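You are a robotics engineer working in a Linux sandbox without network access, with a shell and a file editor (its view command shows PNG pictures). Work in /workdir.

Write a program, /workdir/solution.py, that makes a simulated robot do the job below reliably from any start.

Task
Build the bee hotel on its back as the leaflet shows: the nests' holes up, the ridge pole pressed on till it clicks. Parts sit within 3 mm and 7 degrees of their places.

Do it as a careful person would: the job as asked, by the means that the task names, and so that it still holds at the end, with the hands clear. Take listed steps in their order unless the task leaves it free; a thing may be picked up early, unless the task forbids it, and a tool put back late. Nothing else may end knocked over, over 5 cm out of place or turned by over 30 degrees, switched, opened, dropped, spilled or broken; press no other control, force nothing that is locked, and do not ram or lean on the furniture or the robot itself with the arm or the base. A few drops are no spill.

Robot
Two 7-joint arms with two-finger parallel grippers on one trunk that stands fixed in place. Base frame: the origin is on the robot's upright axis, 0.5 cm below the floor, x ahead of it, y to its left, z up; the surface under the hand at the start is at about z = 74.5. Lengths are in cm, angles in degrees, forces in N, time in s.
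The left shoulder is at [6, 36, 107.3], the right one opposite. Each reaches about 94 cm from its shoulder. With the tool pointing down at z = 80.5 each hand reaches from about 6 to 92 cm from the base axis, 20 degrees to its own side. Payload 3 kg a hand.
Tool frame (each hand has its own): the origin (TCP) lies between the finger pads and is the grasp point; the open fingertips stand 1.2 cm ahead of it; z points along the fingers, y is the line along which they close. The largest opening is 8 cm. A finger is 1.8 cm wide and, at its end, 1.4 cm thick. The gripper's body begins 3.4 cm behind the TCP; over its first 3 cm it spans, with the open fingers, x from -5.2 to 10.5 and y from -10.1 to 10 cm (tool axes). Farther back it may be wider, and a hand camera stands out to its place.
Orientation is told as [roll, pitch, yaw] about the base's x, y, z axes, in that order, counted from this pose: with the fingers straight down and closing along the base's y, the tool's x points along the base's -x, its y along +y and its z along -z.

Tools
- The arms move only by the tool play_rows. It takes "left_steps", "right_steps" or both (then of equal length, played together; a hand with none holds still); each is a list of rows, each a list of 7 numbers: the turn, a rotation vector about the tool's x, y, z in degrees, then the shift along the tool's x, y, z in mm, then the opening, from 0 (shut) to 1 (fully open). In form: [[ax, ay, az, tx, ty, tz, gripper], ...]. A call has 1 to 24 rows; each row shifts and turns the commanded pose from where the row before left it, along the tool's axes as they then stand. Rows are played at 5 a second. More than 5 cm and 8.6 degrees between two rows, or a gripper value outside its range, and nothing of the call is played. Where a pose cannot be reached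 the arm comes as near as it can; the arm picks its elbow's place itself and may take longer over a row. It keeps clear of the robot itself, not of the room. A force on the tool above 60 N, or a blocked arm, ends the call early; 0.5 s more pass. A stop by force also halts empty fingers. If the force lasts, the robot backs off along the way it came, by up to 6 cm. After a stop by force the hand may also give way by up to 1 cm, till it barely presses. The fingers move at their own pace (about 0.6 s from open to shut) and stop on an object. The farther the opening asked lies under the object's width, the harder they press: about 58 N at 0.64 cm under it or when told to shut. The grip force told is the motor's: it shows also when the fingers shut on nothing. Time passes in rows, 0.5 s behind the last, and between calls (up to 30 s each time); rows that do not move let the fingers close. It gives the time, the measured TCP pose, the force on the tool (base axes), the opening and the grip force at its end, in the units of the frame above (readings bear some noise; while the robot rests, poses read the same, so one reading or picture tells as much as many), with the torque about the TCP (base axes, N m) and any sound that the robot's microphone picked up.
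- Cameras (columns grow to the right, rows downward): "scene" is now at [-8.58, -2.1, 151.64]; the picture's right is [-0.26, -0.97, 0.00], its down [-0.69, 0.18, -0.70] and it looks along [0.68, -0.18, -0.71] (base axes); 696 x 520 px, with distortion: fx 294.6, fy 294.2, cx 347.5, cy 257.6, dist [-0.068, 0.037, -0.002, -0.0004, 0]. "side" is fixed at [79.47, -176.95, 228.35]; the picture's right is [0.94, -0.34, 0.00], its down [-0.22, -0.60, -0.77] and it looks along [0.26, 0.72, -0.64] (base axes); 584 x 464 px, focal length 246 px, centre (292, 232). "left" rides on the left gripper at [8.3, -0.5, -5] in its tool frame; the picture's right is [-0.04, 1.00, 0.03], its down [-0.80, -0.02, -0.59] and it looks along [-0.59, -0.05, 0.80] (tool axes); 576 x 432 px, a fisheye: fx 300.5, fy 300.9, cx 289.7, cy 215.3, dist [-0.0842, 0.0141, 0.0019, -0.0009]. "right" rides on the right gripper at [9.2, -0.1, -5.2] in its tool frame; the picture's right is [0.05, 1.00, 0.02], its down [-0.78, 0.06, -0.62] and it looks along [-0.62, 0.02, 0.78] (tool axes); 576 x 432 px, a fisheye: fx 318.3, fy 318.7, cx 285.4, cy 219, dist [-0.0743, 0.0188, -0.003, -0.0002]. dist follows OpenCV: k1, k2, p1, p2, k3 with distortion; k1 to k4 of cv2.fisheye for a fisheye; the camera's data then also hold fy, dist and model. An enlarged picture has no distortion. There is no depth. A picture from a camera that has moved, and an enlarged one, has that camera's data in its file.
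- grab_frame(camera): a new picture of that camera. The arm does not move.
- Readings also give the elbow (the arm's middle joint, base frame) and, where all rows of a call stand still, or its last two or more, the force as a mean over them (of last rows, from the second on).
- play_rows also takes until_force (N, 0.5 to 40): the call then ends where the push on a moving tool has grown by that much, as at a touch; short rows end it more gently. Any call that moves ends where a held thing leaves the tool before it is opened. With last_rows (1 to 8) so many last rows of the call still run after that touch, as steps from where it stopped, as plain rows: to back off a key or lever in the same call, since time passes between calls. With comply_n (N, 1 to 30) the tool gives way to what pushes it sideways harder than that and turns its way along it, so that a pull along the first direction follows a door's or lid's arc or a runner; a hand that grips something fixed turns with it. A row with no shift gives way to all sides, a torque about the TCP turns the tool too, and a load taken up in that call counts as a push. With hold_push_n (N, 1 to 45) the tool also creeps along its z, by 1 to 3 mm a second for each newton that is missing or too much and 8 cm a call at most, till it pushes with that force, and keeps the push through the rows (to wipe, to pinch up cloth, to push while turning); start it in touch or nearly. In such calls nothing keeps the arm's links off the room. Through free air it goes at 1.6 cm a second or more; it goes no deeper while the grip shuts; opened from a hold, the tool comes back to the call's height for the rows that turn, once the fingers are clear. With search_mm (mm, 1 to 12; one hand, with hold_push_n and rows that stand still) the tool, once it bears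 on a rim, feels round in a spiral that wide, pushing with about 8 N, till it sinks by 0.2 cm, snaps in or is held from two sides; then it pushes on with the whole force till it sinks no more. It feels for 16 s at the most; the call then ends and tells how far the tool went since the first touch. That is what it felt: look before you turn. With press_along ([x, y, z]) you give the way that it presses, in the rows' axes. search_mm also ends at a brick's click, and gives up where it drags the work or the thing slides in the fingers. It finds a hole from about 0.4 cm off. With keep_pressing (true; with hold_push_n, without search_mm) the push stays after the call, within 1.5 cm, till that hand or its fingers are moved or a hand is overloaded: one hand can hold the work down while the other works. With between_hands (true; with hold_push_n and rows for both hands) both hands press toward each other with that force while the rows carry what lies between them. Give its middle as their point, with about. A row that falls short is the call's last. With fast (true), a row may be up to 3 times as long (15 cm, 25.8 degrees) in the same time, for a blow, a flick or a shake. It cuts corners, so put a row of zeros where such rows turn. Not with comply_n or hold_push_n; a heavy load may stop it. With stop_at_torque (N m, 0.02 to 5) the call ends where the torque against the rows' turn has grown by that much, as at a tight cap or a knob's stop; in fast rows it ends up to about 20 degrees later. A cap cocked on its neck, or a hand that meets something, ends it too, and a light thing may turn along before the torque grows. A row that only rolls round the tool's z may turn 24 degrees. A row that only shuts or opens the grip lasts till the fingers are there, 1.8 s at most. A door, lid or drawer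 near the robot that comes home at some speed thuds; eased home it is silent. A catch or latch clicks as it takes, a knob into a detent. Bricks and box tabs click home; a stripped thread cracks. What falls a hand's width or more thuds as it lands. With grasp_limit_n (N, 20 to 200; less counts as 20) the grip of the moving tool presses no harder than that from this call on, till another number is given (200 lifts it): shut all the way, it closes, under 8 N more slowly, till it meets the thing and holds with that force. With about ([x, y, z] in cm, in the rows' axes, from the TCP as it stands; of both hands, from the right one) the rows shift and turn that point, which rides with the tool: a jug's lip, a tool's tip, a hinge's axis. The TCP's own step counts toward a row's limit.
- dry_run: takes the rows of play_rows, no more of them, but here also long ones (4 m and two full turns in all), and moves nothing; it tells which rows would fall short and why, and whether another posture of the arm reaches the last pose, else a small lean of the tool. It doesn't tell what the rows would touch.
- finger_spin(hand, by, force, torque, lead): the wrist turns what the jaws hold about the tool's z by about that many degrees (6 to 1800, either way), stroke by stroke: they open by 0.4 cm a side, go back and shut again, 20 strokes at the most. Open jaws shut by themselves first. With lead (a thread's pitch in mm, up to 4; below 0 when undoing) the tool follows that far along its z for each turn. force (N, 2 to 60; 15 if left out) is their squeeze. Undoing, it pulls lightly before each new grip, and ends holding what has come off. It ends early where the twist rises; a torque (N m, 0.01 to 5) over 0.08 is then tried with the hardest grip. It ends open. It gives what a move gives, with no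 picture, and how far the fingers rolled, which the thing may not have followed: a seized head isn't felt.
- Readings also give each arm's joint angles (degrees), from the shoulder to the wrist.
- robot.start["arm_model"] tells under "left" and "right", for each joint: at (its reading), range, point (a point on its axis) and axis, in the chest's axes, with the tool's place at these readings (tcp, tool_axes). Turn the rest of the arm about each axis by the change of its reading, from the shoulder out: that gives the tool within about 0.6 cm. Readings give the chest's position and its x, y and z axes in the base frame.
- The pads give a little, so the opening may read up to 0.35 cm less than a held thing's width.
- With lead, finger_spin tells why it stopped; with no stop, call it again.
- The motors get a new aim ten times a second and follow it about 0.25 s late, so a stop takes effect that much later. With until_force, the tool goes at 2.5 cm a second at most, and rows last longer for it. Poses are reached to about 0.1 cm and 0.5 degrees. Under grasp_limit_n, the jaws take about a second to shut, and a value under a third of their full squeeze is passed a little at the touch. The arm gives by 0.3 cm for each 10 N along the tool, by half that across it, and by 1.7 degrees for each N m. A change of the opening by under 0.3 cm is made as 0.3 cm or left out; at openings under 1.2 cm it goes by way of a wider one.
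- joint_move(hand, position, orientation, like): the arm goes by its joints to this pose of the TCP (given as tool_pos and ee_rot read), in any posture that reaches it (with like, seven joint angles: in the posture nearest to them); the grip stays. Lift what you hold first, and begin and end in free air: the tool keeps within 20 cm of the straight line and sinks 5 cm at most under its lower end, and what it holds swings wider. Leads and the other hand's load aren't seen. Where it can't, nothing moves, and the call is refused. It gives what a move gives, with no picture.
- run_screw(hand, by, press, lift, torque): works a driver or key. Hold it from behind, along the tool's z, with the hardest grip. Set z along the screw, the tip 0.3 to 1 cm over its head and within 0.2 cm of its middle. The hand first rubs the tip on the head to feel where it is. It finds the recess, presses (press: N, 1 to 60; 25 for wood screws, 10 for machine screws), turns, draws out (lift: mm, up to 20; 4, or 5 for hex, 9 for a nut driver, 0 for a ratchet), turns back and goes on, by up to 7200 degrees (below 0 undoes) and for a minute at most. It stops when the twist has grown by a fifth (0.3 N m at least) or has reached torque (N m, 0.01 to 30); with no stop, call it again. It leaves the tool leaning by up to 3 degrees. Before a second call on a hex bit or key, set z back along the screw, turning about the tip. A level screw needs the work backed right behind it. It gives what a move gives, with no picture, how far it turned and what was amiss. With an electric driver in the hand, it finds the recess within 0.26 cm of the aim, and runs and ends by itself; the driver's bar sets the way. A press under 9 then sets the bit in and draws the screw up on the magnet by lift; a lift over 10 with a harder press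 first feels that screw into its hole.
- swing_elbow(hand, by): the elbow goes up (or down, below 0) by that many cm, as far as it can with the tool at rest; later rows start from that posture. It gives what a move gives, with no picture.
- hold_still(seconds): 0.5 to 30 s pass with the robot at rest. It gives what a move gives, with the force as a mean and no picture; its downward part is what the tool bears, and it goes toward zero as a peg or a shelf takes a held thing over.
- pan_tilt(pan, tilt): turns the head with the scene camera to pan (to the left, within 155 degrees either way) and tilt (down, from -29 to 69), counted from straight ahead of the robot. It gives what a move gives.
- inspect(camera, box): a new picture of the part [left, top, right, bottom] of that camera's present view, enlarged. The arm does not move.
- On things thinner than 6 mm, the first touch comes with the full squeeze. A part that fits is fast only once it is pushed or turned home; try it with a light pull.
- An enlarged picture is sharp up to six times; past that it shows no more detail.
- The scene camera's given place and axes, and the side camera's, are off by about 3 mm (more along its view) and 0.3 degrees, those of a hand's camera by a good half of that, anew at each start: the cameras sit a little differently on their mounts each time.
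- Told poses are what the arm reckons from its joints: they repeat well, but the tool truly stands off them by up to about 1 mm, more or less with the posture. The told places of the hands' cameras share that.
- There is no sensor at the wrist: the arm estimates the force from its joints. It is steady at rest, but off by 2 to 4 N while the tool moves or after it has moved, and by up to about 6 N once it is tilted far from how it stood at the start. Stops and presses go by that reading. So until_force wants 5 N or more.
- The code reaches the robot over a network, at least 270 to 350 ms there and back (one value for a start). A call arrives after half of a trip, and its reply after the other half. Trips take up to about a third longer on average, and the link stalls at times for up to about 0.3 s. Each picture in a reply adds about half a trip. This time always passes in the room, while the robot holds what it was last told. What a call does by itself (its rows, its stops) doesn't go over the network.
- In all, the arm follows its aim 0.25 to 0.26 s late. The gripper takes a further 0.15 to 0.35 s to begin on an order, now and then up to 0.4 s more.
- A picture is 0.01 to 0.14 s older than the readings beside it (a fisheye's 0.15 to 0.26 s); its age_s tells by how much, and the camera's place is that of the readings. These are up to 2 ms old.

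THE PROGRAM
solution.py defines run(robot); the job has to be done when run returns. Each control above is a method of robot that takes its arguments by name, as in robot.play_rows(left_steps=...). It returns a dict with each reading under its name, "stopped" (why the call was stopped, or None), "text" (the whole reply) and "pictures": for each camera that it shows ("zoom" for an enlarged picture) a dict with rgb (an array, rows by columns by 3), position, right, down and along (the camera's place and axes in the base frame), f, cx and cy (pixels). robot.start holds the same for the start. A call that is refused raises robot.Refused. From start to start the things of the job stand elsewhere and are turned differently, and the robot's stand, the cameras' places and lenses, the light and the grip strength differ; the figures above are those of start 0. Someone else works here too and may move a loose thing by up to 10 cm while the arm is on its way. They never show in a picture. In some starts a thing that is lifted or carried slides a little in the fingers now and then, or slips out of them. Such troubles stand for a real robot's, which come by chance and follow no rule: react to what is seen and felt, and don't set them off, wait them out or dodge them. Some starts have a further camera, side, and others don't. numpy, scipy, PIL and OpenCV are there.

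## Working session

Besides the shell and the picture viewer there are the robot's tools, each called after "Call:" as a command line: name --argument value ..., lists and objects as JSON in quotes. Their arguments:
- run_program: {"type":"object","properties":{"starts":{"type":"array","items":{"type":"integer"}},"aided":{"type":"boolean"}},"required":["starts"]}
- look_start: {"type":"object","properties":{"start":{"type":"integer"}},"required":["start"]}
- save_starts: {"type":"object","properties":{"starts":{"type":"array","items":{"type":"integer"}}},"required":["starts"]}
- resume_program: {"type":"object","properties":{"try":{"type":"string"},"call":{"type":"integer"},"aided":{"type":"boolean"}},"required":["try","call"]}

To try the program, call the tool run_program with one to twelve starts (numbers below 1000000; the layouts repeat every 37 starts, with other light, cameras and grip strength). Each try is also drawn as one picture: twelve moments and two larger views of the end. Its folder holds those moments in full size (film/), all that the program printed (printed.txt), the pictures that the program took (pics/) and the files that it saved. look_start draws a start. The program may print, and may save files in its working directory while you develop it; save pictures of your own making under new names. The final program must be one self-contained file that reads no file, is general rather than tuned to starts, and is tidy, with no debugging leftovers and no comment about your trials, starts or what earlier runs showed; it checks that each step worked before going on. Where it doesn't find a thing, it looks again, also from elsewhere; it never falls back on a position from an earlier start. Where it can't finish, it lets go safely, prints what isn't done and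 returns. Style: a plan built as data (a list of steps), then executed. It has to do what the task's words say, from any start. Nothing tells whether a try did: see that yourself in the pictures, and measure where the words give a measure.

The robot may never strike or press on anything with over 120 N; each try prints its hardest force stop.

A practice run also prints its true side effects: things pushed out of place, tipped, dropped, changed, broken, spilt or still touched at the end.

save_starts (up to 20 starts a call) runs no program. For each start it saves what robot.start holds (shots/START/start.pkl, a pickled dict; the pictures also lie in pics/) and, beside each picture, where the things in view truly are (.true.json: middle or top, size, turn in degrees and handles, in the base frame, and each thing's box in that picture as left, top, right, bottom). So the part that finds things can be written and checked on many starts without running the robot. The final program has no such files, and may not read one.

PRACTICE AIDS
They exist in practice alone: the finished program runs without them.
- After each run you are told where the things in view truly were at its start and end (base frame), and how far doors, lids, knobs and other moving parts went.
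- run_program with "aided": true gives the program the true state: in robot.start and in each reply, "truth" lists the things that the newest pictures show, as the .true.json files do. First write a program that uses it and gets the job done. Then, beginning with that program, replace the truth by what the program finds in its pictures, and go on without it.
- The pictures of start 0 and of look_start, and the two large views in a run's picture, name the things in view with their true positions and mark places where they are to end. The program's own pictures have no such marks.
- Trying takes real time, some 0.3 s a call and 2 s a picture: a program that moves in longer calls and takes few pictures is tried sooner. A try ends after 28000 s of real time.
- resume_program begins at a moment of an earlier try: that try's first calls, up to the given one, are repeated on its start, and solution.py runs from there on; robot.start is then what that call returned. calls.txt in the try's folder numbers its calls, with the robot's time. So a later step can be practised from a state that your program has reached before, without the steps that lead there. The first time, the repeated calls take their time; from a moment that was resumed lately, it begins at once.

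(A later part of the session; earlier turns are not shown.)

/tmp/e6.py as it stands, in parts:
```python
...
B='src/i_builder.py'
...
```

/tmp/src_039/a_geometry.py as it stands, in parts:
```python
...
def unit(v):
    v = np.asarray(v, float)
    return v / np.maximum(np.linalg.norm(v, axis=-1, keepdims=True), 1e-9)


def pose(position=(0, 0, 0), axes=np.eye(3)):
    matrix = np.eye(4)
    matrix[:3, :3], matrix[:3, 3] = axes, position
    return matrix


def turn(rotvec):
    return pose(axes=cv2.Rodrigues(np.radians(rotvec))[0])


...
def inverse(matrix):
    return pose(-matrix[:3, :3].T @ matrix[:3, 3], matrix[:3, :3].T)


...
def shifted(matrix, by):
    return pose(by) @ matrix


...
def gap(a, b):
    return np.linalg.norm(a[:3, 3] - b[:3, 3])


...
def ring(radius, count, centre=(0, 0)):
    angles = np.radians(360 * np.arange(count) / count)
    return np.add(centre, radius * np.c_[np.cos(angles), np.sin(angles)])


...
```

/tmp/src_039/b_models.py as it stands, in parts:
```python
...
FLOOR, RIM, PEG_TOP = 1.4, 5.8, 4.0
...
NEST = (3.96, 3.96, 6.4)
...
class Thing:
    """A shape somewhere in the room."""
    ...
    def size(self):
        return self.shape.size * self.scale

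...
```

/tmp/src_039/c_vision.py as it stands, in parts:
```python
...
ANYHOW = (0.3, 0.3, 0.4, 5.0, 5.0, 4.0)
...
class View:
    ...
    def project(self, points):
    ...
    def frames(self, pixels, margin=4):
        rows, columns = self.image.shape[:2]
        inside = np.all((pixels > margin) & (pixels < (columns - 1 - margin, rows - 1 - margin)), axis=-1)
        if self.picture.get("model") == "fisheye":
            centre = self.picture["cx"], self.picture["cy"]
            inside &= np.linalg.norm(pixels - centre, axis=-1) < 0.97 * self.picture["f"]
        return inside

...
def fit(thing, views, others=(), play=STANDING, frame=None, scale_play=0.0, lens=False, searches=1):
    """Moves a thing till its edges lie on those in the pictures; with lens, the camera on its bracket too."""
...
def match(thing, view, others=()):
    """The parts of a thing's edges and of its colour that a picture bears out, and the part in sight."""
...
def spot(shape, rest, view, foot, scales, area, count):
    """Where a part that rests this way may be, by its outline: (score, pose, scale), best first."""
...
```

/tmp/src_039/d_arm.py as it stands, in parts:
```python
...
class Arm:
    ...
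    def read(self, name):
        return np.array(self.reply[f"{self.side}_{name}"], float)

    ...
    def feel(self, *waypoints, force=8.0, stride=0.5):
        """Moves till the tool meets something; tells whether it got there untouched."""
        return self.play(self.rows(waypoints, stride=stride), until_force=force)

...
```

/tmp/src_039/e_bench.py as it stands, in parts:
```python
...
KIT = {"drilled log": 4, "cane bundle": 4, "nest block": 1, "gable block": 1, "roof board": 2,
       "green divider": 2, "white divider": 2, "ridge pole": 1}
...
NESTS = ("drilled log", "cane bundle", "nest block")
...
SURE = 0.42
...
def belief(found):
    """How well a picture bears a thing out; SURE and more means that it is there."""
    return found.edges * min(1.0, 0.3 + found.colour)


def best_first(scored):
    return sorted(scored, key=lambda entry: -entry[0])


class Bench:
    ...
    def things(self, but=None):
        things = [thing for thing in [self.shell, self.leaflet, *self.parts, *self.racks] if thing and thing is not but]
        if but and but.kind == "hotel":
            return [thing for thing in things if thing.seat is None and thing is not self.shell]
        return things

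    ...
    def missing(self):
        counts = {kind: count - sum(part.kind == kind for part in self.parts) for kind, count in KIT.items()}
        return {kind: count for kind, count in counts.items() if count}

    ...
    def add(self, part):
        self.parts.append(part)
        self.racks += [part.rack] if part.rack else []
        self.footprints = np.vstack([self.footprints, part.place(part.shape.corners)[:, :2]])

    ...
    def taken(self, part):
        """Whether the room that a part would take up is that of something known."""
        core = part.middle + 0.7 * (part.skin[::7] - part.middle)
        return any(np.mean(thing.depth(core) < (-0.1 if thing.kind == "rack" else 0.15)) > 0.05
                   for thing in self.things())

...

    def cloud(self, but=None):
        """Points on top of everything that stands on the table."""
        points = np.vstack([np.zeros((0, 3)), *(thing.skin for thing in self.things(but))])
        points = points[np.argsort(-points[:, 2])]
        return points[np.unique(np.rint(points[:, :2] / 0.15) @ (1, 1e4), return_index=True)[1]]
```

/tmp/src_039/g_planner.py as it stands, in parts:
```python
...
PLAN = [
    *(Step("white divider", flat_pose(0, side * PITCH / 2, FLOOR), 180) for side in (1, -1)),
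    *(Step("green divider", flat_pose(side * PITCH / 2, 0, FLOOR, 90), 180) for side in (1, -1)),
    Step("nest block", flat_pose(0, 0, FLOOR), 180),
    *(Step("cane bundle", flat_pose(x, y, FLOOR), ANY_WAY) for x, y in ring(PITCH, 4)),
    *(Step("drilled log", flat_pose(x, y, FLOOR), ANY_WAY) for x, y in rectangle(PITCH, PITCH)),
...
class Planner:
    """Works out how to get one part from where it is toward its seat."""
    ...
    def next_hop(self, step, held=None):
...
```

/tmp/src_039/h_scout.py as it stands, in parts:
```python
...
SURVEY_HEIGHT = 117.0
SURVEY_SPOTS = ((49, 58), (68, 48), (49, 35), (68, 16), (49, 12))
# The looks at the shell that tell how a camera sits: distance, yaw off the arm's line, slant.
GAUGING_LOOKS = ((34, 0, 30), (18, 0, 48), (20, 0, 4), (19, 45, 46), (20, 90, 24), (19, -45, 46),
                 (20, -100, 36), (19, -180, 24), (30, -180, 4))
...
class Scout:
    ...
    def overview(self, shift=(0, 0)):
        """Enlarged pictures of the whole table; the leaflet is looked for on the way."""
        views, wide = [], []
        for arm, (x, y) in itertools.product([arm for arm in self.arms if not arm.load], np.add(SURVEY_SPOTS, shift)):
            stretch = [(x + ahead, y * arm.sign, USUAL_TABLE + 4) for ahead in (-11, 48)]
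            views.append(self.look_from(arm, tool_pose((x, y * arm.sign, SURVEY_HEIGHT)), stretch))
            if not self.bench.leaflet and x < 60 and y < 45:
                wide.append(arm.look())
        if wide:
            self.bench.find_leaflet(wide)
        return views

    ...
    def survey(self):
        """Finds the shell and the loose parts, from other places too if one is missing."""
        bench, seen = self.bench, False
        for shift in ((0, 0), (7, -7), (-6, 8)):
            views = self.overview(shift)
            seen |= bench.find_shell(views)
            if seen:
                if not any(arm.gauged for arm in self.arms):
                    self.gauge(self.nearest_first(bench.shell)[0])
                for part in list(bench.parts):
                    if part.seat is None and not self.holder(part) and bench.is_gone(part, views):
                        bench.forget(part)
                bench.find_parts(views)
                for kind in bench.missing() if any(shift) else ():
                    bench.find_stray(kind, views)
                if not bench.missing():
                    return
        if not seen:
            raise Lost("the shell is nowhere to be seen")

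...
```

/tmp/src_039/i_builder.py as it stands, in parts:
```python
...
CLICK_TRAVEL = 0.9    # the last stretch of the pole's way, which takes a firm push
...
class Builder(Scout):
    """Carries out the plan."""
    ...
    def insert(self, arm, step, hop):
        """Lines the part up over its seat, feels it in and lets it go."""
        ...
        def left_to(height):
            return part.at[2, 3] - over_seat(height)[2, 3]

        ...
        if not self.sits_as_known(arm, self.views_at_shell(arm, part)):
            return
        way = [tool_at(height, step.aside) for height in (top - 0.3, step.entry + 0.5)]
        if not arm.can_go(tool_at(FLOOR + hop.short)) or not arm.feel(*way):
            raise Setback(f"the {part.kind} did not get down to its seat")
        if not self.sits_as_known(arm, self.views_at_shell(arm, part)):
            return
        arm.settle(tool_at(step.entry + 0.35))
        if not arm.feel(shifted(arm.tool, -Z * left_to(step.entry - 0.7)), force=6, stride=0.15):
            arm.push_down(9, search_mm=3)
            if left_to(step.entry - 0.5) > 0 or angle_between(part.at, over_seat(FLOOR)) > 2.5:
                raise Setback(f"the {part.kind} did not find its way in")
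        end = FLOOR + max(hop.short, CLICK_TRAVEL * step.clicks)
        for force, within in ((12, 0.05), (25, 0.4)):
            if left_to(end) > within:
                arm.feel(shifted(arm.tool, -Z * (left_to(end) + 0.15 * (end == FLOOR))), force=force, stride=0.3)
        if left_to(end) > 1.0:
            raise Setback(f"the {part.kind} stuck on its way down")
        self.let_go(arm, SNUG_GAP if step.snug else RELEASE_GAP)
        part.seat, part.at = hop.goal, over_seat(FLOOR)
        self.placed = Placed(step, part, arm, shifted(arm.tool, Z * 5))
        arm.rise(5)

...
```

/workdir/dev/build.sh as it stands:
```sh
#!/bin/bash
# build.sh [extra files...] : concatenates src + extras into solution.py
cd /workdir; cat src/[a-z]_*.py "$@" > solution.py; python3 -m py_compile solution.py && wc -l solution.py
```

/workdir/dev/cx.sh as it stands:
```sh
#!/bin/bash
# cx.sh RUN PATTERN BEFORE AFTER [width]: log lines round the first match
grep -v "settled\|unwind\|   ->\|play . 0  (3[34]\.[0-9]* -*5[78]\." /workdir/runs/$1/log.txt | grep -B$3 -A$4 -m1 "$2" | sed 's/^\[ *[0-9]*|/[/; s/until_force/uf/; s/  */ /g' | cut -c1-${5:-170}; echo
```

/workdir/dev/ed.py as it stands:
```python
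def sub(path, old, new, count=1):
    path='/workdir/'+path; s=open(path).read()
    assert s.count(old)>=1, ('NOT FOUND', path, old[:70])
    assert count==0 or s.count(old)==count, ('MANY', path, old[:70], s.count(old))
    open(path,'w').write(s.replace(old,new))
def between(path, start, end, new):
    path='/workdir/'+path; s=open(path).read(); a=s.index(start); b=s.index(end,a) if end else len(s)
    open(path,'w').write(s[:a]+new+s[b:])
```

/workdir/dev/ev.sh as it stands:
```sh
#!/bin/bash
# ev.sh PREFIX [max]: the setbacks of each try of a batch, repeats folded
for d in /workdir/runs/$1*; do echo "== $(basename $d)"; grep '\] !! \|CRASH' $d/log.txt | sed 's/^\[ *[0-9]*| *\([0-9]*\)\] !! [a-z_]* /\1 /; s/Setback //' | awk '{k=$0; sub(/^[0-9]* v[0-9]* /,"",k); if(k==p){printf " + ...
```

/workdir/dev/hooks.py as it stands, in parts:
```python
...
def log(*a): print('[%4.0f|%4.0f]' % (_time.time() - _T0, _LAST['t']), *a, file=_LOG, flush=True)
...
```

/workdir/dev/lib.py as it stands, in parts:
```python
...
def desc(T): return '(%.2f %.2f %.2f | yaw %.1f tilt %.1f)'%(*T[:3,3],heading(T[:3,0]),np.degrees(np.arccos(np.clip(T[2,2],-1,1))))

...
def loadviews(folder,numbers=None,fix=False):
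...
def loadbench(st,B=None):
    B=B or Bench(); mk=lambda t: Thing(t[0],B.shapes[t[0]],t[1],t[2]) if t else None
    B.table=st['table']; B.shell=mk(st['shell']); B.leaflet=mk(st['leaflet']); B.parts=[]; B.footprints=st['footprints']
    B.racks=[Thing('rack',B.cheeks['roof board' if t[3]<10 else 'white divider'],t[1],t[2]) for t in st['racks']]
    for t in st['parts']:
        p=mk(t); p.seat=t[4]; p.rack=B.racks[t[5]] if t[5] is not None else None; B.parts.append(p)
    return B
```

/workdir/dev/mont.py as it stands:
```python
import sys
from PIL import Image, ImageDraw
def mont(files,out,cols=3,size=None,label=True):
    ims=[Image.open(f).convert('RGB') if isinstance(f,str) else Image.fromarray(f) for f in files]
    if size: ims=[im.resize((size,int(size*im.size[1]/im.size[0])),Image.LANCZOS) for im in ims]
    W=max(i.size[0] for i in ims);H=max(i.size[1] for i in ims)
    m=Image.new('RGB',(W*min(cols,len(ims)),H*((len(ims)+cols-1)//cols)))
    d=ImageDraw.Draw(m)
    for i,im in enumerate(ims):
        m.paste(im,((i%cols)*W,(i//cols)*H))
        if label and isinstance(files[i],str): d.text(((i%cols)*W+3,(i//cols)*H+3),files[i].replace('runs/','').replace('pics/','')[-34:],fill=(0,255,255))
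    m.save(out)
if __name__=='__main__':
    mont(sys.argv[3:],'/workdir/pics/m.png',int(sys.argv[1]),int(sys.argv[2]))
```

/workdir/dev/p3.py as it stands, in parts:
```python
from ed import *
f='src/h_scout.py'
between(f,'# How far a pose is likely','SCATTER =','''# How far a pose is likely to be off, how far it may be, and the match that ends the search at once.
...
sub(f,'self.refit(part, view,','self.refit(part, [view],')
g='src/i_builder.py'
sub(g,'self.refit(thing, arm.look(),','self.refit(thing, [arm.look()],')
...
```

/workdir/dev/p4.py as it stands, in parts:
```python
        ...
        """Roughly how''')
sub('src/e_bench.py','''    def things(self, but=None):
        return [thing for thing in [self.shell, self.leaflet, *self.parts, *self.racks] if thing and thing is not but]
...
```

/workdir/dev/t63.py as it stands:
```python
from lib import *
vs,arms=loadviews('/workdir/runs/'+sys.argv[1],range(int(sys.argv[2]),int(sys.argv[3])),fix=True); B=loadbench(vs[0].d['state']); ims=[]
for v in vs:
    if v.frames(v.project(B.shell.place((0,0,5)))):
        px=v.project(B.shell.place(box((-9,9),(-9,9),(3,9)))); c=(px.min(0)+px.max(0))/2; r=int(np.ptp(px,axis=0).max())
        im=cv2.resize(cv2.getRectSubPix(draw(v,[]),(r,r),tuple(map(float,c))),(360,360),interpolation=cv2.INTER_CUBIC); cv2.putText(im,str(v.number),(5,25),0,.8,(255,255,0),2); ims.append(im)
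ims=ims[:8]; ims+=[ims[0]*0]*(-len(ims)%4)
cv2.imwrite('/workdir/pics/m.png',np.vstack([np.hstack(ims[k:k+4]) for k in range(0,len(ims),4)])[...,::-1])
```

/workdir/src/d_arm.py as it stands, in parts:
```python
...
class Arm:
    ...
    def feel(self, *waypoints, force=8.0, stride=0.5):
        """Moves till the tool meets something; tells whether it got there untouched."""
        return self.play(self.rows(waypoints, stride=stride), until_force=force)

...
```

View /workdir/pics/m.png

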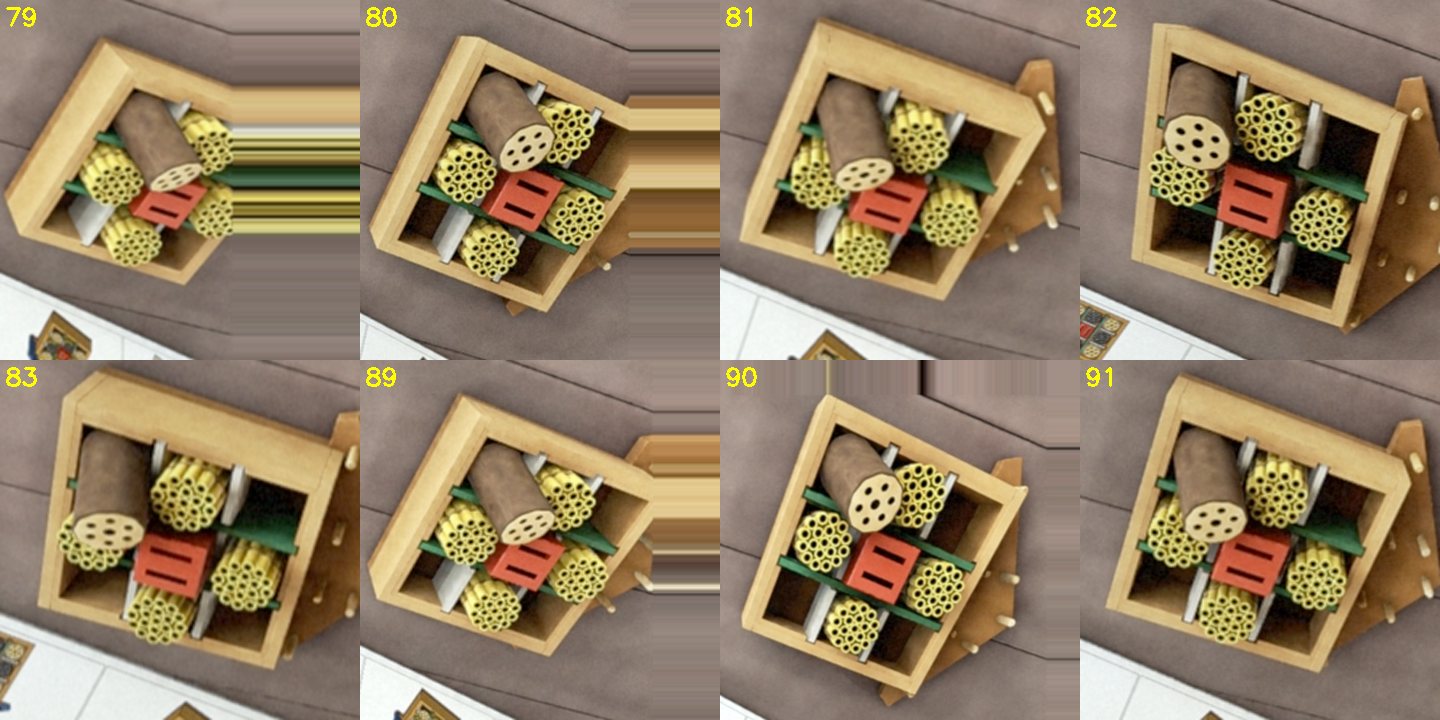

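```bash
cd /workdir/dev; python - <<'E'
from ed import *
sub('src/e_bench.py','''    def cloud(self, but=None):
''','''    def find_perched(self, kind, views):
        """Looks by its face for a nest that has dropped into a cell of the shell, or leans in its mouth."""
        shape, scale = self.shapes[kind], self.shell.scale
        views = [view for view in views if view.frames(view.project(self.shell.middle))]
        area, rated = self.shell.at[:2, 3] + [[-12], [12]], []
        faces = [(score, at @ pose(Z * shape.size[2] * scale)) for view in views for raised in (FLOOR, 3.0, 4.4, RIM)
                 for score, at, _ in spot(shape, shape.upright, view, self.table + raised, (scale,), area, KIT[kind])]
        for _, face in best_first(faces)[:12]:
            for lean in [(0, 0), *ring(22, 6)]:
                part = Thing(kind, shape, face @ turn((*lean, 0)) @ pose(-Z * shape.size[2] * scale), scale)
                fit(part, views, self.things(), np.multiply(ANYHOW, 1.5), face, searches=2)
                rated.append((np.mean([belief(match(part, view, self.things())) for view in views]), part))
        return rated

    def cloud(self, but=None):
''')
E
cat > t64.py <<'E'
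from lib import *
run,a,b,kind=sys.argv[1],int(sys.argv[2]),int(sys.argv[3]),sys.argv[4]
vs,arms=loadviews('/workdir/runs/'+run,range(a,b),fix=True); B=loadbench(vs[-1].d['state'])
if len(sys.argv)>5: B.parts.remove([p for p in B.parts if p.kind==kind and p.seat is not None][-1])
t0=time.time(); r=B.find_perched(kind,vs); print(run,a,'%.0fs'%(time.time()-t0))
for k,(s,p) in sorted(enumerate(r),key=lambda e:-e[1][0])[:6]: print('  ',k//7,k%7,'%.2f'%s,desc(inverse(B.shell.at)@p.at),B.taken(p))
E
(python t64.py 039_start405 74 84 "drilled log"; python t64.py 039_start405 94 104 "drilled log") > /tmp/a.txt & (python t64.py 039_start405 84 94 "drilled log"; python t64.py 039_start405 84 94 "cane bundle") > /tmp/b.txt; wait; cat /tmp/a.txt /tmp/b.txt
```

```text
039_start405 74 27s
   4 3 0.65 (-4.99 -5.19 4.48 | yaw 62.5 tilt 26.4) False
   2 3 0.64 (-5.00 -5.20 4.47 | yaw 62.5 tilt 26.6) False
   1 2 0.64 (-5.02 -5.20 4.47 | yaw 62.8 tilt 26.7) False
   1 3 0.64 (-5.00 -5.20 4.47 | yaw 62.4 tilt 26.6) False
   4 2 0.64 (-5.02 -5.19 4.49 | yaw 64.0 tilt 26.5) False
   2 1 0.64 (-5.01 -5.18 4.48 | yaw 63.0 tilt 26.4) False
039_start405 94 25s
   8 1 0.65 (-5.01 -5.10 4.44 | yaw 65.2 tilt 25.9) False
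   8 2 0.63 (-5.01 -5.13 4.44 | yaw 64.6 tilt 26.1) False
   2 1 0.63 (-5.00 -5.10 4.40 | yaw 68.5 tilt 26.0) False
   7 2 0.62 (-5.01 -5.13 4.42 | yaw 66.8 tilt 26.2) False
   2 0 0.62 (-4.98 -5.10 4.40 | yaw 67.6 tilt 25.9) False
   7 3 0.61 (-5.00 -5.14 4.43 | yaw 66.4 tilt 26.1) False
039_start405 84 27s
   7 0 0.65 (-5.08 -5.18 4.48 | yaw 59.4 tilt 27.1) False
   7 1 0.65 (-5.09 -5.14 4.46 | yaw 59.7 tilt 26.9) False
   7 3 0.64 (-5.09 -5.20 4.49 | yaw 59.2 tilt 27.4) False
   7 2 0.64 (-5.09 -5.18 4.49 | yaw 59.7 tilt 27.2) False
   0 2 0.64 (-5.10 -5.18 4.46 | yaw 59.8 tilt 27.4) False
   1 2 0.64 (-5.10 -5.19 4.48 | yaw 59.5 tilt 27.4) False
039_start405 84 25s
   2 0 0.61 (0.01 4.32 1.36 | yaw 59.8 tilt 2.6) True
   0 0 0.53 (-0.03 4.37 1.37 | yaw 60.0 tilt 1.8) True
   11 0 0.53 (-0.03 4.37 1.37 | yaw 60.0 tilt 1.8) True
   7 0 0.52 (-4.64 -0.04 1.37 | yaw 60.1 tilt 2.5) True
   5 4 0.44 (4.92 -0.79 1.22 | yaw 61.6 tilt 7.7) True
   10 4 0.44 (4.92 -0.79 1.22 | yaw 61.6 tilt 7.7) True
```

```bash
cd /workdir/dev; python - <<'E'
from ed import *
between('src/e_bench.py','    def find_perched(self','    def cloud(self','''    def find_perched(self, kind, views):
        """Looks by its face for a nest that has dropped into a cell of the shell, or leans in its mouth."""
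        shape, scale, things = self.shapes[kind], self.shell.scale, self.things()
        views = [view for view in views if view.frames(view.project(self.shell.middle))]
        area, up = self.shell.at[:2, 3] + [[-12], [12]], pose(Z * NEST[2] * scale)
        known, faces, rated = [(part.at @ up)[:3, 3] for part in self.parts if part.kind in NESTS], [], []
        for view, raised in itertools.product(views, np.linspace(FLOOR, RIM, 4)):
            for score, at, _ in spot(shape, shape.upright, view, self.table + raised, (scale,), area, KIT[kind] + 1):
                way = unit((at @ up)[:3, 3] - view.eye)
                if all(np.linalg.norm(np.cross(point - view.eye, way)) > 1.2 for point in known):
                    faces.append((score, at @ up))
        for (_, face), lean in itertools.product(best_first(faces)[:12], [(0, 0), *ring(22, 6)]):
            part = Thing(kind, shape, face @ turn((*lean, 0)) @ inverse(up), scale)
            fit(part, views, things, np.multiply(ANYHOW, 1.5), face, searches=2)
            if part.stands and not self.taken(part):
                rated.append((np.mean([belief(match(part, view, things)) for view in views]), part))
        for evidence, part in best_first(rated)[:1]:
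            if evidence > SURE + 0.1:
                self.add(part)

''')
sub('src/h_scout.py','''                for kind in bench.missing() if any(shift) else ():
''','''                for kind in bench.missing():
                    if kind in NESTS:
                        bench.find_perched(kind, views)
                for kind in bench.missing() if any(shift) else ():
''')
sub('src/h_scout.py','''        views, wide = [], []
        for arm, (x, y) in itertools.product([arm for arm in self.arms if not arm.load], np.add(SURVEY_SPOTS, shift)):
''','''        views, wide, free = [], [], [arm for arm in self.arms if not arm.load]
        spots = SURVEY_SPOTS if len(free) > 1 else (*SURVEY_SPOTS, SPOT_ACROSS)
        for arm, (x, y) in itertools.product(free, np.add(spots, shift)):
''')
sub('src/h_scout.py','''SURVEY_SPOTS = ((49, 58), (68, 48), (49, 35), (68, 16), (49, 12))
''','''SURVEY_SPOTS = ((49, 58), (68, 48), (49, 35), (68, 16), (49, 12))
SPOT_ACROSS = (46, -12)    # on the other arm's side, for when that one is laden
''')
E
cat > t64.py <<'E'
from lib import *
import re
# surveys of a batch: search for each nest kind with nothing missing (false alarms), then with the last seated nest unknown
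def tryit(B,kind,vs):
    n=len(B.parts); B.find_perched(kind,vs); return desc(inverse(B.shell.at)@B.parts[-1].at) if len(B.parts)>n else '-'
jobs=[('039_start405',74,1)]
for f in sorted(glob.glob('/workdir/runs/03[79]*/log.txt')):
    for m in re.finditer(r'!! \w+ v(\d+) Lost the (drilled|cane|nest|gable)',open(f).read()): jobs.append((f.split('/')[3],int(m[1])+1,0))
for run,a,real in jobs[int(sys.argv[1]):14:2]:
    vs,arms=loadviews('/workdir/runs/'+run,range(a,a+10),fix=True); st=vs[-1].d['state']; out=[tryit(loadbench(st),k,vs) for k in (NESTS[:1] if real else NESTS[a%2::2])]
    B=loadbench(st); seated=[p for p in B.parts if p.kind in NESTS and p.seat is not None]
    if seated and not real:
        B.parts.remove(seated[0]); out+=['| hidden',seated[0].kind[:4],str(seated[0].seat[:2,3]),tryit(B,seated[0].kind,vs)]
        if out[-1]!='-':
            h=Planner(B,list(arms.values()),B.parts[-1]).next_hop([s for s in PLAN if gap(s.seat,seated[0].seat)<.1][0]); out.append(str(h and (h.to,round(float(h.cost),1))))
    print(run,a,len(seated),*out,flush=True)
E
(timeout 570 python t64.py 0 > /tmp/a.txt 2>&1 & timeout 570 python t64.py 1 > /tmp/b.txt 2>&1; wait); cat /tmp/a.txt /tmp/b.txt
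```

```text
039_start405 74 5 (-4.99 -5.19 4.48 | yaw 62.5 tilt 26.4)
037_start377 107 8 - | hidden dril [ 4.8 -4.8] (4.74 -4.92 1.37 | yaw 91.5 tilt 2.0) ('seat', 2.6)
037_start383 25 0 -
039_start372 89 6 - | hidden dril [-4.8 -4.8] (-5.02 -4.69 1.46 | yaw -149.8 tilt 2.3) ('seat', 2.6)
039_start384 65 0 -
039_start384 96 2 - - | hidden cane [4.8 0. ] -
039_start393 82 0 - -
037_start377 92 7 - - | hidden dril [ 4.8 -4.8] (4.68 -4.91 1.39 | yaw 90.7 tilt 1.6) ('seat', 2.3)
037_start380 81 4 - | hidden cane [0.  4.8] (-0.04 4.64 1.42 | yaw 57.2 tilt 2.0) ('seat', 2.1)
037_start401 92 4 - - | hidden cane [-4.8  0. ] -
039_start372 101 6 - | hidden dril [-4.8 -4.8] (-4.71 -4.69 1.29 | yaw -147.9 tilt 0.6) ('seat', 2.9)
039_start384 84 2 - - | hidden cane [4.8 0. ] -
039_start384 123 5 - | hidden cane [-4.8  0. ] -
039_start396 25 0 -
```

```bash
cd /workdir/dev; cat > t65.py <<'E'
import lib
from lib import *
bf=lib.best_first
def spy(r):
    r=bf(r); 
    if r and isinstance(r[0][1],Thing): print('   rated',[('%.2f'%s,desc(inverse(B.shell.at)@p.at)) for s,p in r[:2]],[np.round(match(r[0][1],v,B.things()),2).tolist() for v in vs if v.frames(v.project(B.shell.middle))][:4])
    else: print('   faces',[('%.2f'%s,(inverse(B.shell.at)@p)[:3,3].round(1).tolist()) for s,p in r[:4]])
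    return r
lib.best_first=spy
for run,a,hide in [[('039_start384',96,1),('037_start401',92,1),('037_start401',92,0)],[('039_start384',84,1),('039_start384',123,1),('039_start372',101,0)]][int(sys.argv[1])]:
    vs,arms=loadviews('/workdir/runs/'+run,range(a,a+10),fix=True); B=loadbench(vs[-1].d['state']); seated=[p for p in B.parts if p.kind in NESTS and p.seat is not None]
    if hide: B.parts.remove(seated[0])
    print(run,hide,seated[0].seat[:2,3]); B.find_perched('cane bundle',vs)
E
(timeout 570 python t65.py 0 > /tmp/a.txt 2>&1 & timeout 570 python t65.py 1 > /tmp/b.txt 2>&1; wait); cat /tmp/a.txt /tmp/b.txt | cut -c1-250
```

```text
039_start384 1 [4.8 0. ]
   faces [('0.82', [4.6, 0.0, 7.7]), ('0.80', [4.7, -0.0, 7.7]), ('0.75', [4.9, -0.5, 9.2]), ('0.71', [4.3, 0.7, 9.2])]
   rated [('0.45', '(4.69 -0.16 1.41 | yaw -116.1 tilt 1.9)'), ('0.45', '(4.63 -0.13 1.41 | yaw -116.4 tilt 1.6)')] [[0.0, 0.0, 0.0], [0.49, 0.95, 0.77], [0.69, 0.97, 0.71], [0.54, 0.99, 0.72]]
037_start401 1 [-4.8  0. ]
   faces [('0.82', [-4.9, -0.0, 7.8]), ('0.75', [-4.8, -0.1, 7.8]), ('0.73', [-4.7, 0.1, 7.8]), ('0.71', [-4.8, -0.0, 7.8])]
   rated [('0.48', '(-4.54 -0.34 1.37 | yaw 104.3 tilt 3.8)'), ('0.47', '(-4.47 -0.50 1.38 | yaw 104.1 tilt 5.3)')] [[0.53, 0.97, 0.58], [0.89, 1.0, 0.86], [0.92, 1.0, 0.67], [0.0, 0.0, 0.0]]
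037_start401 0 [-4.8  0. ]
   faces [('0.35', [3.2, 0.3, 7.8]), ('0.34', [3.0, 0.1, 7.8]), ('0.34', [-3.8, 1.8, 7.8]), ('0.34', [-4.2, 0.6, 12.2])]
   rated [('0.15', '(-5.20 4.50 3.42 | yaw 115.9 tilt 28.2)')] [[0.25, 0.72, 0.71], [0.23, 0.39, 0.85], [0.16, 0.49, 0.76], [0.18, 0.76, 0.53]]
039_start384 1 [4.8 0. ]
   faces [('0.82', [4.6, 0.0, 7.6]), ('0.78', [4.7, -0.0, 7.6]), ('0.73', [4.9, -0.5, 9.1]), ('0.70', [4.3, 0.6, 9.1])]
   rated [('0.47', '(4.63 0.30 1.33 | yaw -117.1 tilt 2.3)'), ('0.47', '(4.66 -0.09 1.33 | yaw -116.6 tilt 1.2)')] [[0.0, 0.0, 0.0], [0.44, 0.98, 0.84], [0.79, 0.96, 0.71], [0.5, 1.0, 0.66]]
039_start384 1 [-4.8  0. ]
   faces [('0.85', [-4.8, -0.1, 7.7]), ('0.84', [-4.6, -0.2, 7.7]), ('0.76', [-4.2, -0.6, 9.1]), ('0.70', [-4.7, 0.6, 9.1])]
   rated [('0.43', '(-4.74 -0.12 1.37 | yaw -119.6 tilt 0.1)'), ('0.43', '(-4.74 -0.12 1.37 | yaw -119.6 tilt 0.1)')] [[0.0, 0.0, 0.0], [0.51, 1.0, 0.66], [0.59, 0.92, 0.56], [0.63, 0.98, 0.82]]
039_start372 0 [-4.8 -4.8]
   faces [('0.41', [-5.1, -1.5, 7.7]), ('0.37', [-1.6, -3.7, 7.7]), ('0.35', [3.3, -5.8, 9.2]), ('0.34', [5.8, -2.2, 9.2])]
   rated [('0.17', '(7.89 -1.64 6.35 | yaw -116.6 tilt 30.5)'), ('0.16', '(4.79 -4.47 3.71 | yaw -132.0 tilt 23.1)')] [[0.31, 0.84, 0.19], [0.12, 0.67, 1.0], [0.1, 0.79, 1.0], [0.15, 0.5, 0.72]]
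```

```bash
cd /workdir/dev; python - <<'E'
from ed import *
sub('src/e_bench.py','''                rated.append((np.mean([belief(match(part, view, things)) for view in views]), part))
        for evidence, part in best_first(rated)[:1]:
            if evidence > SURE + 0.1:
''','''                matches = [match(part, view, things) for view in views]
                shares = [found.share for found in matches]
                rated.append((np.dot([belief(found) for found in matches], shares) / (sum(shares) + 0.3), part))
        for evidence, part in best_first(rated)[:1]:
            if evidence > SURE + 0.05:
''')
E
cat > t65.py <<'E'
import lib
from lib import *
bf=lib.best_first
def spy(r):
    r=bf(r)
    if r and isinstance(r[0][1],Thing): print('%.2f'%r[0][0],end=' ')
    return r
lib.best_first=spy
for run,a,hide in [[('039_start384',96,1),('037_start401',92,1),('037_start401',92,0),('039_start405',84,0),('039_start384',65,0)],[('039_start384',84,1),('039_start384',123,1),('039_start372',101,0),('039_start372',89,1),('037_start377',107,1),('039_start384',84,0)]][int(sys.argv[1])]:
    vs,arms=loadviews('/workdir/runs/'+run,range(a,a+10),fix=True); B=loadbench(vs[-1].d['state']); seated=[p for p in B.parts if p.kind in NESTS and p.seat is not None]
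    if hide: B.parts.remove(seated[0])
    print(run,hide,end=': ')
    for k in [seated[0].kind] if hide else NESTS: print(k[:4],end=' '); B.find_perched(k,vs)
    print(flush=True)
E
(timeout 570 python t65.py 0 > /tmp/a.txt 2>&1 & timeout 570 python t65.py 1 > /tmp/b.txt 2>&1; wait); cat /tmp/a.txt /tmp/b.txt | cut -c1-250; cd ..; python dev/mkresume.py 039_start405 73 9 2; grep -n "52[0-9]\.[0-9] s" runs/039_start405/calls.txt | cut -c1-100
```

```text
039_start384 1: cane 0.51 
037_start401 1: cane 0.58 
037_start401 0: dril 0.17 cane 0.14 nest 0.09 
039_start405 0: dril 0.62 cane 0.12 nest 0.08 
039_start384 0: dril cane nest 0.09 
039_start384 1: cane 0.53 
039_start384 1: cane 0.49 
039_start372 0: dril 0.17 cane 0.16 nest 0.17 
039_start372 1: dril 0.51 
037_start377 1: dril 0.51 
039_start384 0: dril 0.21 cane nest 0.16 
2358 solution.py
call 240 514.9 s grab_frame
243:243 521.3 s play_rows
244:244 523.1 s play_rows
245:245 526.1 s play_rows
246:246 529.4 s play_rows
```

```bash
cd /workdir; python - <<'E'
import sys; sys.path.insert(0,'dev')
from ed import *
sub('src/e_bench.py','if evidence > SURE + 0.05:','if evidence > SURE:')
open('/workdir/dev/x_then_survey.py','w').write('''
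_p2=Builder.prepare
def _p3(self): _p2(self); self.survey()
Builder.prepare=_p3
''')
E
python dev/mkresume.py 039_start405 74 9 2 dev/x_then_survey.py
```

```text
2362 solution.py
call 254 543.0 s inspect
```

Call:
resume_program --try "039_start405" --call 254

```text
start 405: the program ran to its end; ended at 755 s after 98 calls; force stops 0; side effects: none; picture: runs/040_start405/film.png
truly, at the start (base frame, cm): bee hotel shell middle [70.6, -26.7, 76.9], turned -17.0 degrees; slotted divider middle [63.2, -3.3, 77.0], turned -105.0 degrees; slotted divider middle [67.0, -4.4, 77.0], turned 75.0 degrees; slotted divider middle [55.6, -1.2, 77.0], turned -105.0 degrees; slotted divider middle [59.4, -2.3, 77.0], turned 75.0 degrees; drilled log middle [51.3, -42.8, 77.2], turned 137.0 degrees; cane bundle middle [71.9, -67.8, 77.2], turned -151.0 degrees; drilled log middle [46.8, -52.0, 77.2], turned -179.0 degrees; cane bundle middle [56.5, -61.8, 77.2], turned -175.0 degrees; slotted nest block middle [47.1, -61.4, 77.2], turned 70.0 degrees; cane bundle middle [66.8, -43.7, 77.2], turned 86.0 degrees; drilled log middle [50.6, -20.1, 77.2], turned 167.0 degrees; cane bundle middle [41.1, -53.5, 77.2], turned -77.0 degrees; drilled log middle [64.6, -57.7, 77.2], turned 132.0 degrees; gable block middle [87.9, 7.8, 76.2], turned 3.0 degrees; roof board middle [61.2, 17.5, 78.6], turned 107.0 degrees
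truly, at the end (base frame, cm): bee hotel shell middle [70.7, -26.7, 76.9], turned -17.0 degrees; slotted divider middle [68.9, -32.3, 77.6], turned 163.0 degrees; slotted divider middle [70.4, -27.8, 77.6], turned -17.0 degrees; slotted divider middle [67.4, -29.4, 77.6], turned -107.0 degrees; slotted divider middle [71.9, -30.8, 77.6], turned 73.0 degrees; drilled log middle [72.9, -36.1, 78.6], turned 162.0 degrees; cane bundle middle [68.4, -34.6, 78.6], turned 163.0 degrees; drilled log middle [46.8, -52.0, 77.2], turned -179.0 degrees; cane bundle middle [71.0, -25.6, 78.6], turned 163.0 degrees; slotted nest block middle [69.7, -30.1, 78.6], turned -17.0 degrees; cane bundle middle [74.2, -31.4, 78.6], turned 43.0 degrees; drilled log middle [63.6, -33.3, 78.6], turned 103.0 degrees; cane bundle middle [65.1, -28.6, 78.6], turned -137.0 degrees; drilled log middle [64.6, -57.7, 77.2], turned 132.0 degrees; gable block middle [87.9, 7.8, 76.2], turned 3.0 degrees; roof board middle [61.2, 17.5, 78.6], turned 107.0 degrees
The bee hotel is built.
```

```bash
cd /workdir; dev/cx.sh 040_start405 'survey done' 0 24 150; dev/ev.sh 040
```

```text
[ 582] survey done; missing {}
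[ 582] STEP [0] drilled log
[ 582] hop [ 64.61 -32.83 81.25] ('seat', 'right', 'cost 1.3 short 0.35', 'pitch 27', '(-4.80 -4.80 1.40|yaw 60.0 tilt 0.0)')
[ 610] refit drilled log v12 [-0.01 0.09 0.08] [ 0.1 -0. 0.7] [0.85 1. 0.99] 147
[ 614] play r 11 {'uf': 8.0} (65.68 -32.06 83.67|yaw 29.4 tilt 26.8) F [-1.2 0.8 0.2] open 5.31 
[ 617] play r 0 (65.64 -32.21 83.55|yaw 29.4 tilt 26.8) F [-0.8 0.8 0.4] open 3.84 
[ 619] hop [ 64.56 -32.78 83.78] ('seat', 'right', 'cost 0.5 short 0.35', 'pitch 27', '(-4.80 -4.80 1.40|yaw 60.0 tilt 0.0)')
[ 621] refit hotel v13 [ 0.02 0.15 -0.02] [-0. 0. 0.1] [0.63 0.99 0.83] 321
[ 621] refit drilled log v13 [-0.02 0.03 -0. ] [-0.5 0. 0.9] [0.88 1. 0.98] 144
[ 625] play r 8 {'uf': 8.0} (63.73 -33.28 85.94|yaw 28.7 tilt 0.3) F [0.3 0.1 2.5] open 3.84 
[ 625] refit hotel v14 [ 0.01 0.04 -0.04] [-0. 0. 0.] [0.77 0.98 0.91] 279
[ 625] refit drilled log v14 [-0.02 0. -0.04] [-0. -0. 0.] [0.85 1. 0.98] 144
[ 633] play r 7 {'uf': 6} (63.73 -33.18 84.86|yaw 28.7 tilt 0.3) F [-1.3 -0.1 0.7] open 3.84 
[ 637] play r 12 {'uf': 12} (63.71 -33.23 81.34|yaw 28.7 tilt 0.3) F [ 0. -0.3 0.1] open 3.84 
[ 637] let go at (-4.78 -4.76 1.64|yaw 59.9 tilt 0.2) F [ 0. -0.3 0.1]
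[ 638] play r 0 (63.71 -33.23 81.35|yaw 28.7 tilt 0.3) F [ 0. -0.3 0.5] open 4.54 
[ 641] refit hotel v15 [ 0. 0. -0.02] [-0. 0. 0.] [0.77 0.99 0.92] 298
[ 641] refit drilled log v15 [-0.1 -0.02 -0.02] [ 0. -0.2 -0.1] [0.79 0.99 0.61] 119
[ 641] proud -0.02
[ 641] STEP [1] drilled log
[ 641] hop [ 51.26 -42.92 77.2 ] ('seat', 'right', 'cost 0.5 short 0.35', 'pitch -0', '(4.80 -4.80 1.40|yaw 30.0 tilt 0.0)')
[ 648] refit drilled log v16 [-0.06 0.12 -0.09] [ 0. -0. 0.5] [0.84 1. 1. ] 148
[ 652] play r 12 {'uf': 8.0} (51.17 -42.88 79.69|yaw 125.0 tilt 0.2) F [-0.2 1.5 1.7] open 5.22 
[ 654] play r 0 (51.17 -42.88 79.70|yaw 125.0 tilt 0.2) F [-0.3 1.7 1.4] open 3.81 
[ 656] hop [ 51.14 -42.86 79.53] ('seat', 'right', 'cost 0.5 short 0.35', 'pitch -0', '(4.80 -4.80 1.40|yaw 30.0 tilt 0.0)')

== 040_start405
656 v16 Lost the drilled log slipped out of the fingers
```

```bash
cd /workdir; tail -7 runs/039_start396/log.txt | cut -c1-170; tail -2 runs/039_start396/calls.txt; dev/cx.sh 039_start402 'stuck' 9 0 175; for r in 039_start381 037_start389 037_start377; do dev/cx.sh $r 'stuck' 5 0 175; done
```

```text
[3075|1105]     play l 0  (60.17 18.75 89.28|yaw -107.3 tilt 0.3) F [-0.2  1.8  0.3] open 0.6  
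[3077|1108]     play r 0  (34.01 -58.00 112.63|yaw 0.0 tilt 0.2) F [ 0.1  1.6 -1.4] open 4.35  
[3094|1131]   unwind left [ -7.1 -40.9 -25.4 144.3 -17.1  74.1 -22.3]
[3096|1134]     play l 0  (34.02 58.02 112.62|yaw -0.2 tilt 0.4) F [3.1 0.  1.6] open 8.0  
[3096|1134]    -> [-36.2 -36.8  -1.7 145.2  -1.   71.3 -37.4]
[3118|1151] survey done; missing {}
[3118|1151] STEP [14] roof board
[ 976] refit hotel v119 [ 0.08 -0.01 -0.09] [ 0. -0. -0.2] [0.77 0.95 0.73] 426
[ 976] refit roof board v118 [-0.02 0.02 -0.05] [ 0.1 -0.1 0.4] [0.92 0.87 0.91] 104 [0.78 0.97 0.93] 104
[ 982] play r 17 {'uf': 8.0} (63.30 -12.34 84.66|yaw 44.2 tilt 0.1) F [-0.2 0.8 1.8] open 1.22 
[ 982] refit hotel v120 [-0.01 0.01 0.08] [-0. 0. -0.1] [0.7 0.97 0.8 ] 392
[ 982] refit hotel v121 [ 0.1 -0. -0.06] [ 0. -0. -0.1] [0.76 0.96 0.66] 430
[ 982] refit roof board v120 [ 0.03 -0.01 0.01] [ 0. -0. 0.1] [0.97 0.79 0.91] 102 [0.84 1. 0.64] 68
[ 988] play r 7 {'uf': 6} (63.05 -12.12 83.77|yaw 44.3 tilt 0.5) F [-0.8 1. 6.4] open 1.22 
[ 990] play r 8 {'uf': 12} (63.04 -12.12 83.76|yaw 44.2 tilt 0.4) F [ 0.6 -0.9 1.5] open 1.22 TOUCH 
[ 992] play r 8 {'uf': 25} (63.10 -12.15 83.65|yaw 44.6 tilt 0.4) F [ 0.1 1.2 -0.7] open 1.22 TOUCH 
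[ 992] !! build v121 Setback the roof board stuck on its way down

[1021] refit hotel v122 [-0.03 0.07 0.12] [-0. 0. 0.1] [0.82 0.88 0.35] 335
[1021] refit roof board v121 [ 0.06 -0.02 -0.08] [-0.1 -0.2 -0.1] [0.86 0.99 0.89] 96 [0.92 0.99 0.65] 64
[1026] play l 7 {'uf': 6} (70.08 -3.60 83.98|yaw -47.5 tilt 0.4) F [ 1.1 -1.1 4.7] open 1.29 
[1028] play l 8 {'uf': 12} (70.11 -3.61 83.96|yaw -47.3 tilt 0.6) F [ 0.7 -0.3 1.7] open 1.29 TOUCH 
[1030] play l 8 {'uf': 25} (70.11 -3.61 83.95|yaw -47.3 tilt 0.5) F [2. 0.8 3.3] open 1.29 TOUCH 
[1030] !! build v122 Setback the roof board stuck on its way down

[ 840] refit hotel v107 [ 0.2 -0.04 -0.09] [-0. 0. 0.3] [0.85 0.98 0.86] 463
[ 840] refit roof board v106 [ 0. -0.01 0.02] [-0. -0.1 0.3] [0.9 1. 0.94] 102 [0.98 0.98 0.66] 70
[ 849] play l 7 {'uf': 6} (66.13 -8.20 84.85|yaw -28.9 tilt 0.7) F [-0.5 -2.6 6.1] open 1.23 
[ 851] play l 8 {'uf': 12} (66.13 -8.17 84.84|yaw -28.6 tilt 1.0) F [-0.8 -3.6 1.5] open 1.23 TOUCH 
[ 853] play l 8 {'uf': 25} (66.14 -8.23 84.82|yaw -28.8 tilt 0.6) F [-0.9 -4.9 2.2] open 1.23 TOUCH 
[ 853] !! build v107 Setback the roof board stuck on its way down

[1165] refit hotel v141 [ 0.04 0.08 -0. ] [-0. 0. -0.1] [0.83 0.97 0.65] 393
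[1165] refit roof board v140 [-0.02 0.04 0.06] [ 0.2 -0.3 0.1] [0.89 1. 0.97] 109 [0.95 1. 0.66] 73
[1171] play l 7 {'uf': 6} (64.47 -0.84 83.95|yaw -16.3 tilt 0.7) F [-1.6 -0.7 2. ] open 1.29 
[1172] play l 8 {'uf': 12} (64.49 -0.88 83.92|yaw -16.6 tilt 1.0) F [-1.3 0.1 -0.3] open 1.29 TOUCH 
[1175] play l 8 {'uf': 25} (64.48 -0.86 83.97|yaw -16.3 tilt 0.9) F [-0.9 0.6 -1.9] open 1.29 TOUCH 
[1175] !! build v141 Setback the roof board stuck on its way down
tail: cannot open 'runs/039_start396/calls.txt' for reading: No such file or directory
```

```bash
cd /workdir/dev; python - <<'E'
from ed import *
sub('src/i_builder.py','''        if not arm.feel(shifted(arm.tool, -Z * left_to(step.entry - 0.7)), force=6, stride=0.15):
''','''        end = FLOOR + max(hop.short, CLICK_TRAVEL * step.clicks)
        if not arm.feel(shifted(arm.tool, -Z * left_to(max(end, step.entry - 1.1))), force=6, stride=0.15):
''')
sub('src/i_builder.py','''        end = FLOOR + max(hop.short, CLICK_TRAVEL * step.clicks)
        for force''','''        for force''')
E
ls ../runs/039_start396 | tail -3; cd ..; grep -A45 "STEP .14" runs/039_start402/log.txt | grep "play\|!!" | sed 's/^\[ *[0-9]*|/[/; s/until_force/uf/; s/  */ /g' | cut -c1-130 | tail -14; cd dev; n=$(ls ../runs/039_start396/v*.pkl | tail -1 | grep -o '[0-9]*.pkl' | cut -c1-3); python t63.py 039_start396 $((10#$n-7)) $((10#$n-3))
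```

```text
v142.pkl
v143.pkl
v144.pkl
[1065] play r 0 (54.00 -26.03 81.18|yaw 40.2 tilt 0.6) F [ 3.5 0.1 -0.4] open 2.72 
[1074] play r 0 (34.01 -57.98 112.62|yaw 0.3 tilt 0.1) F [ 0.7 -0.1 0.8] open 2.72 
[1086] play l 12 {'uf': 8.0} (54.06 -26.04 80.36|yaw -140.3 tilt 0.2) F [-0.5 1.5 0.1] open 2.75 
[1088] play l 0 (54.07 -26.04 80.37|yaw -140.3 tilt 0.2) F [-0.3 1.4 0.1] open 1.22 
[1108] play l 17 {'uf': 8.0} (63.31 -12.43 84.57|yaw -137.3 tilt 0.2) F [ 0.1 -1.4 -1.7] open 1.22 
[1116] play l 7 {'uf': 6} (63.03 -12.15 83.75|yaw -137.1 tilt 0.1) F [-1.9 1. 4. ] open 1.22 
[1118] play l 8 {'uf': 12} (63.02 -12.18 83.74|yaw -137.1 tilt 0.2) F [0.9 0.5 1.2] open 1.22 TOUCH 
[1121] play l 8 {'uf': 25} (63.06 -12.24 81.74|yaw -136.9 tilt 0.5) F [-0.1 -0.6 4. ] open 1.22 
[1122] play l 0 (63.05 -12.25 81.52|yaw -137.4 tilt 0.5) F [0.8 1.1 0. ] open 1.94 
[1142] play l 12 {'uf': 8.0} (64.81 20.76 81.28|yaw -32.9 tilt 1.2) F [0. 1.7 0.1] open 2.72 
[1143] play l 0 (64.82 20.76 81.23|yaw -32.9 tilt 1.2) F [1.1 1. 0. ] open 1.22 
[1160] play l 18 {'uf': 8.0} (66.20 -1.49 84.75|yaw -73.8 tilt 0.6) F [ 0. 0.9 -0.8] open 1.22 
[1167] play l 7 {'uf': 6} (65.99 -1.50 83.80|yaw -73.6 tilt 0.9) F [1. 0.3 0.4] open 1.22 TOUCH 
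[1174] play l 5 {'hold_push_n': 9, 'search_mm': 3} (66.00 -1.46 81.74|yaw -75.1 tilt 1.3) F [ 0. 0.3 -0.4] open 1.22 it sank and b
```

View /workdir/pics/m.png

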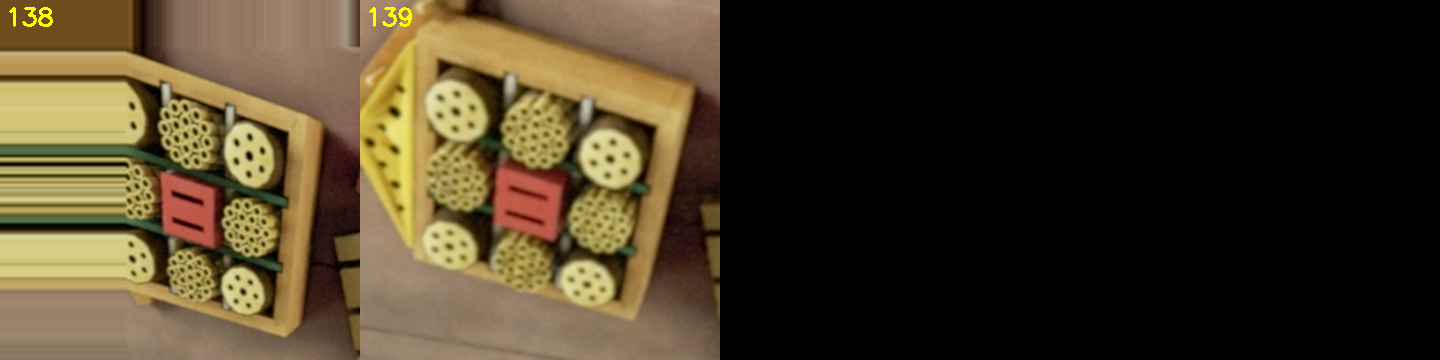

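```bash
cd /workdir; dev/build.sh dev/hooks.py; rm -rf /tmp/src_041; cp -r src /tmp/src_041; awk 'length>120{print substr(FILENAME,5,1) FNR":"$0}' src/*.py
```

```text
2346 solution.py
```

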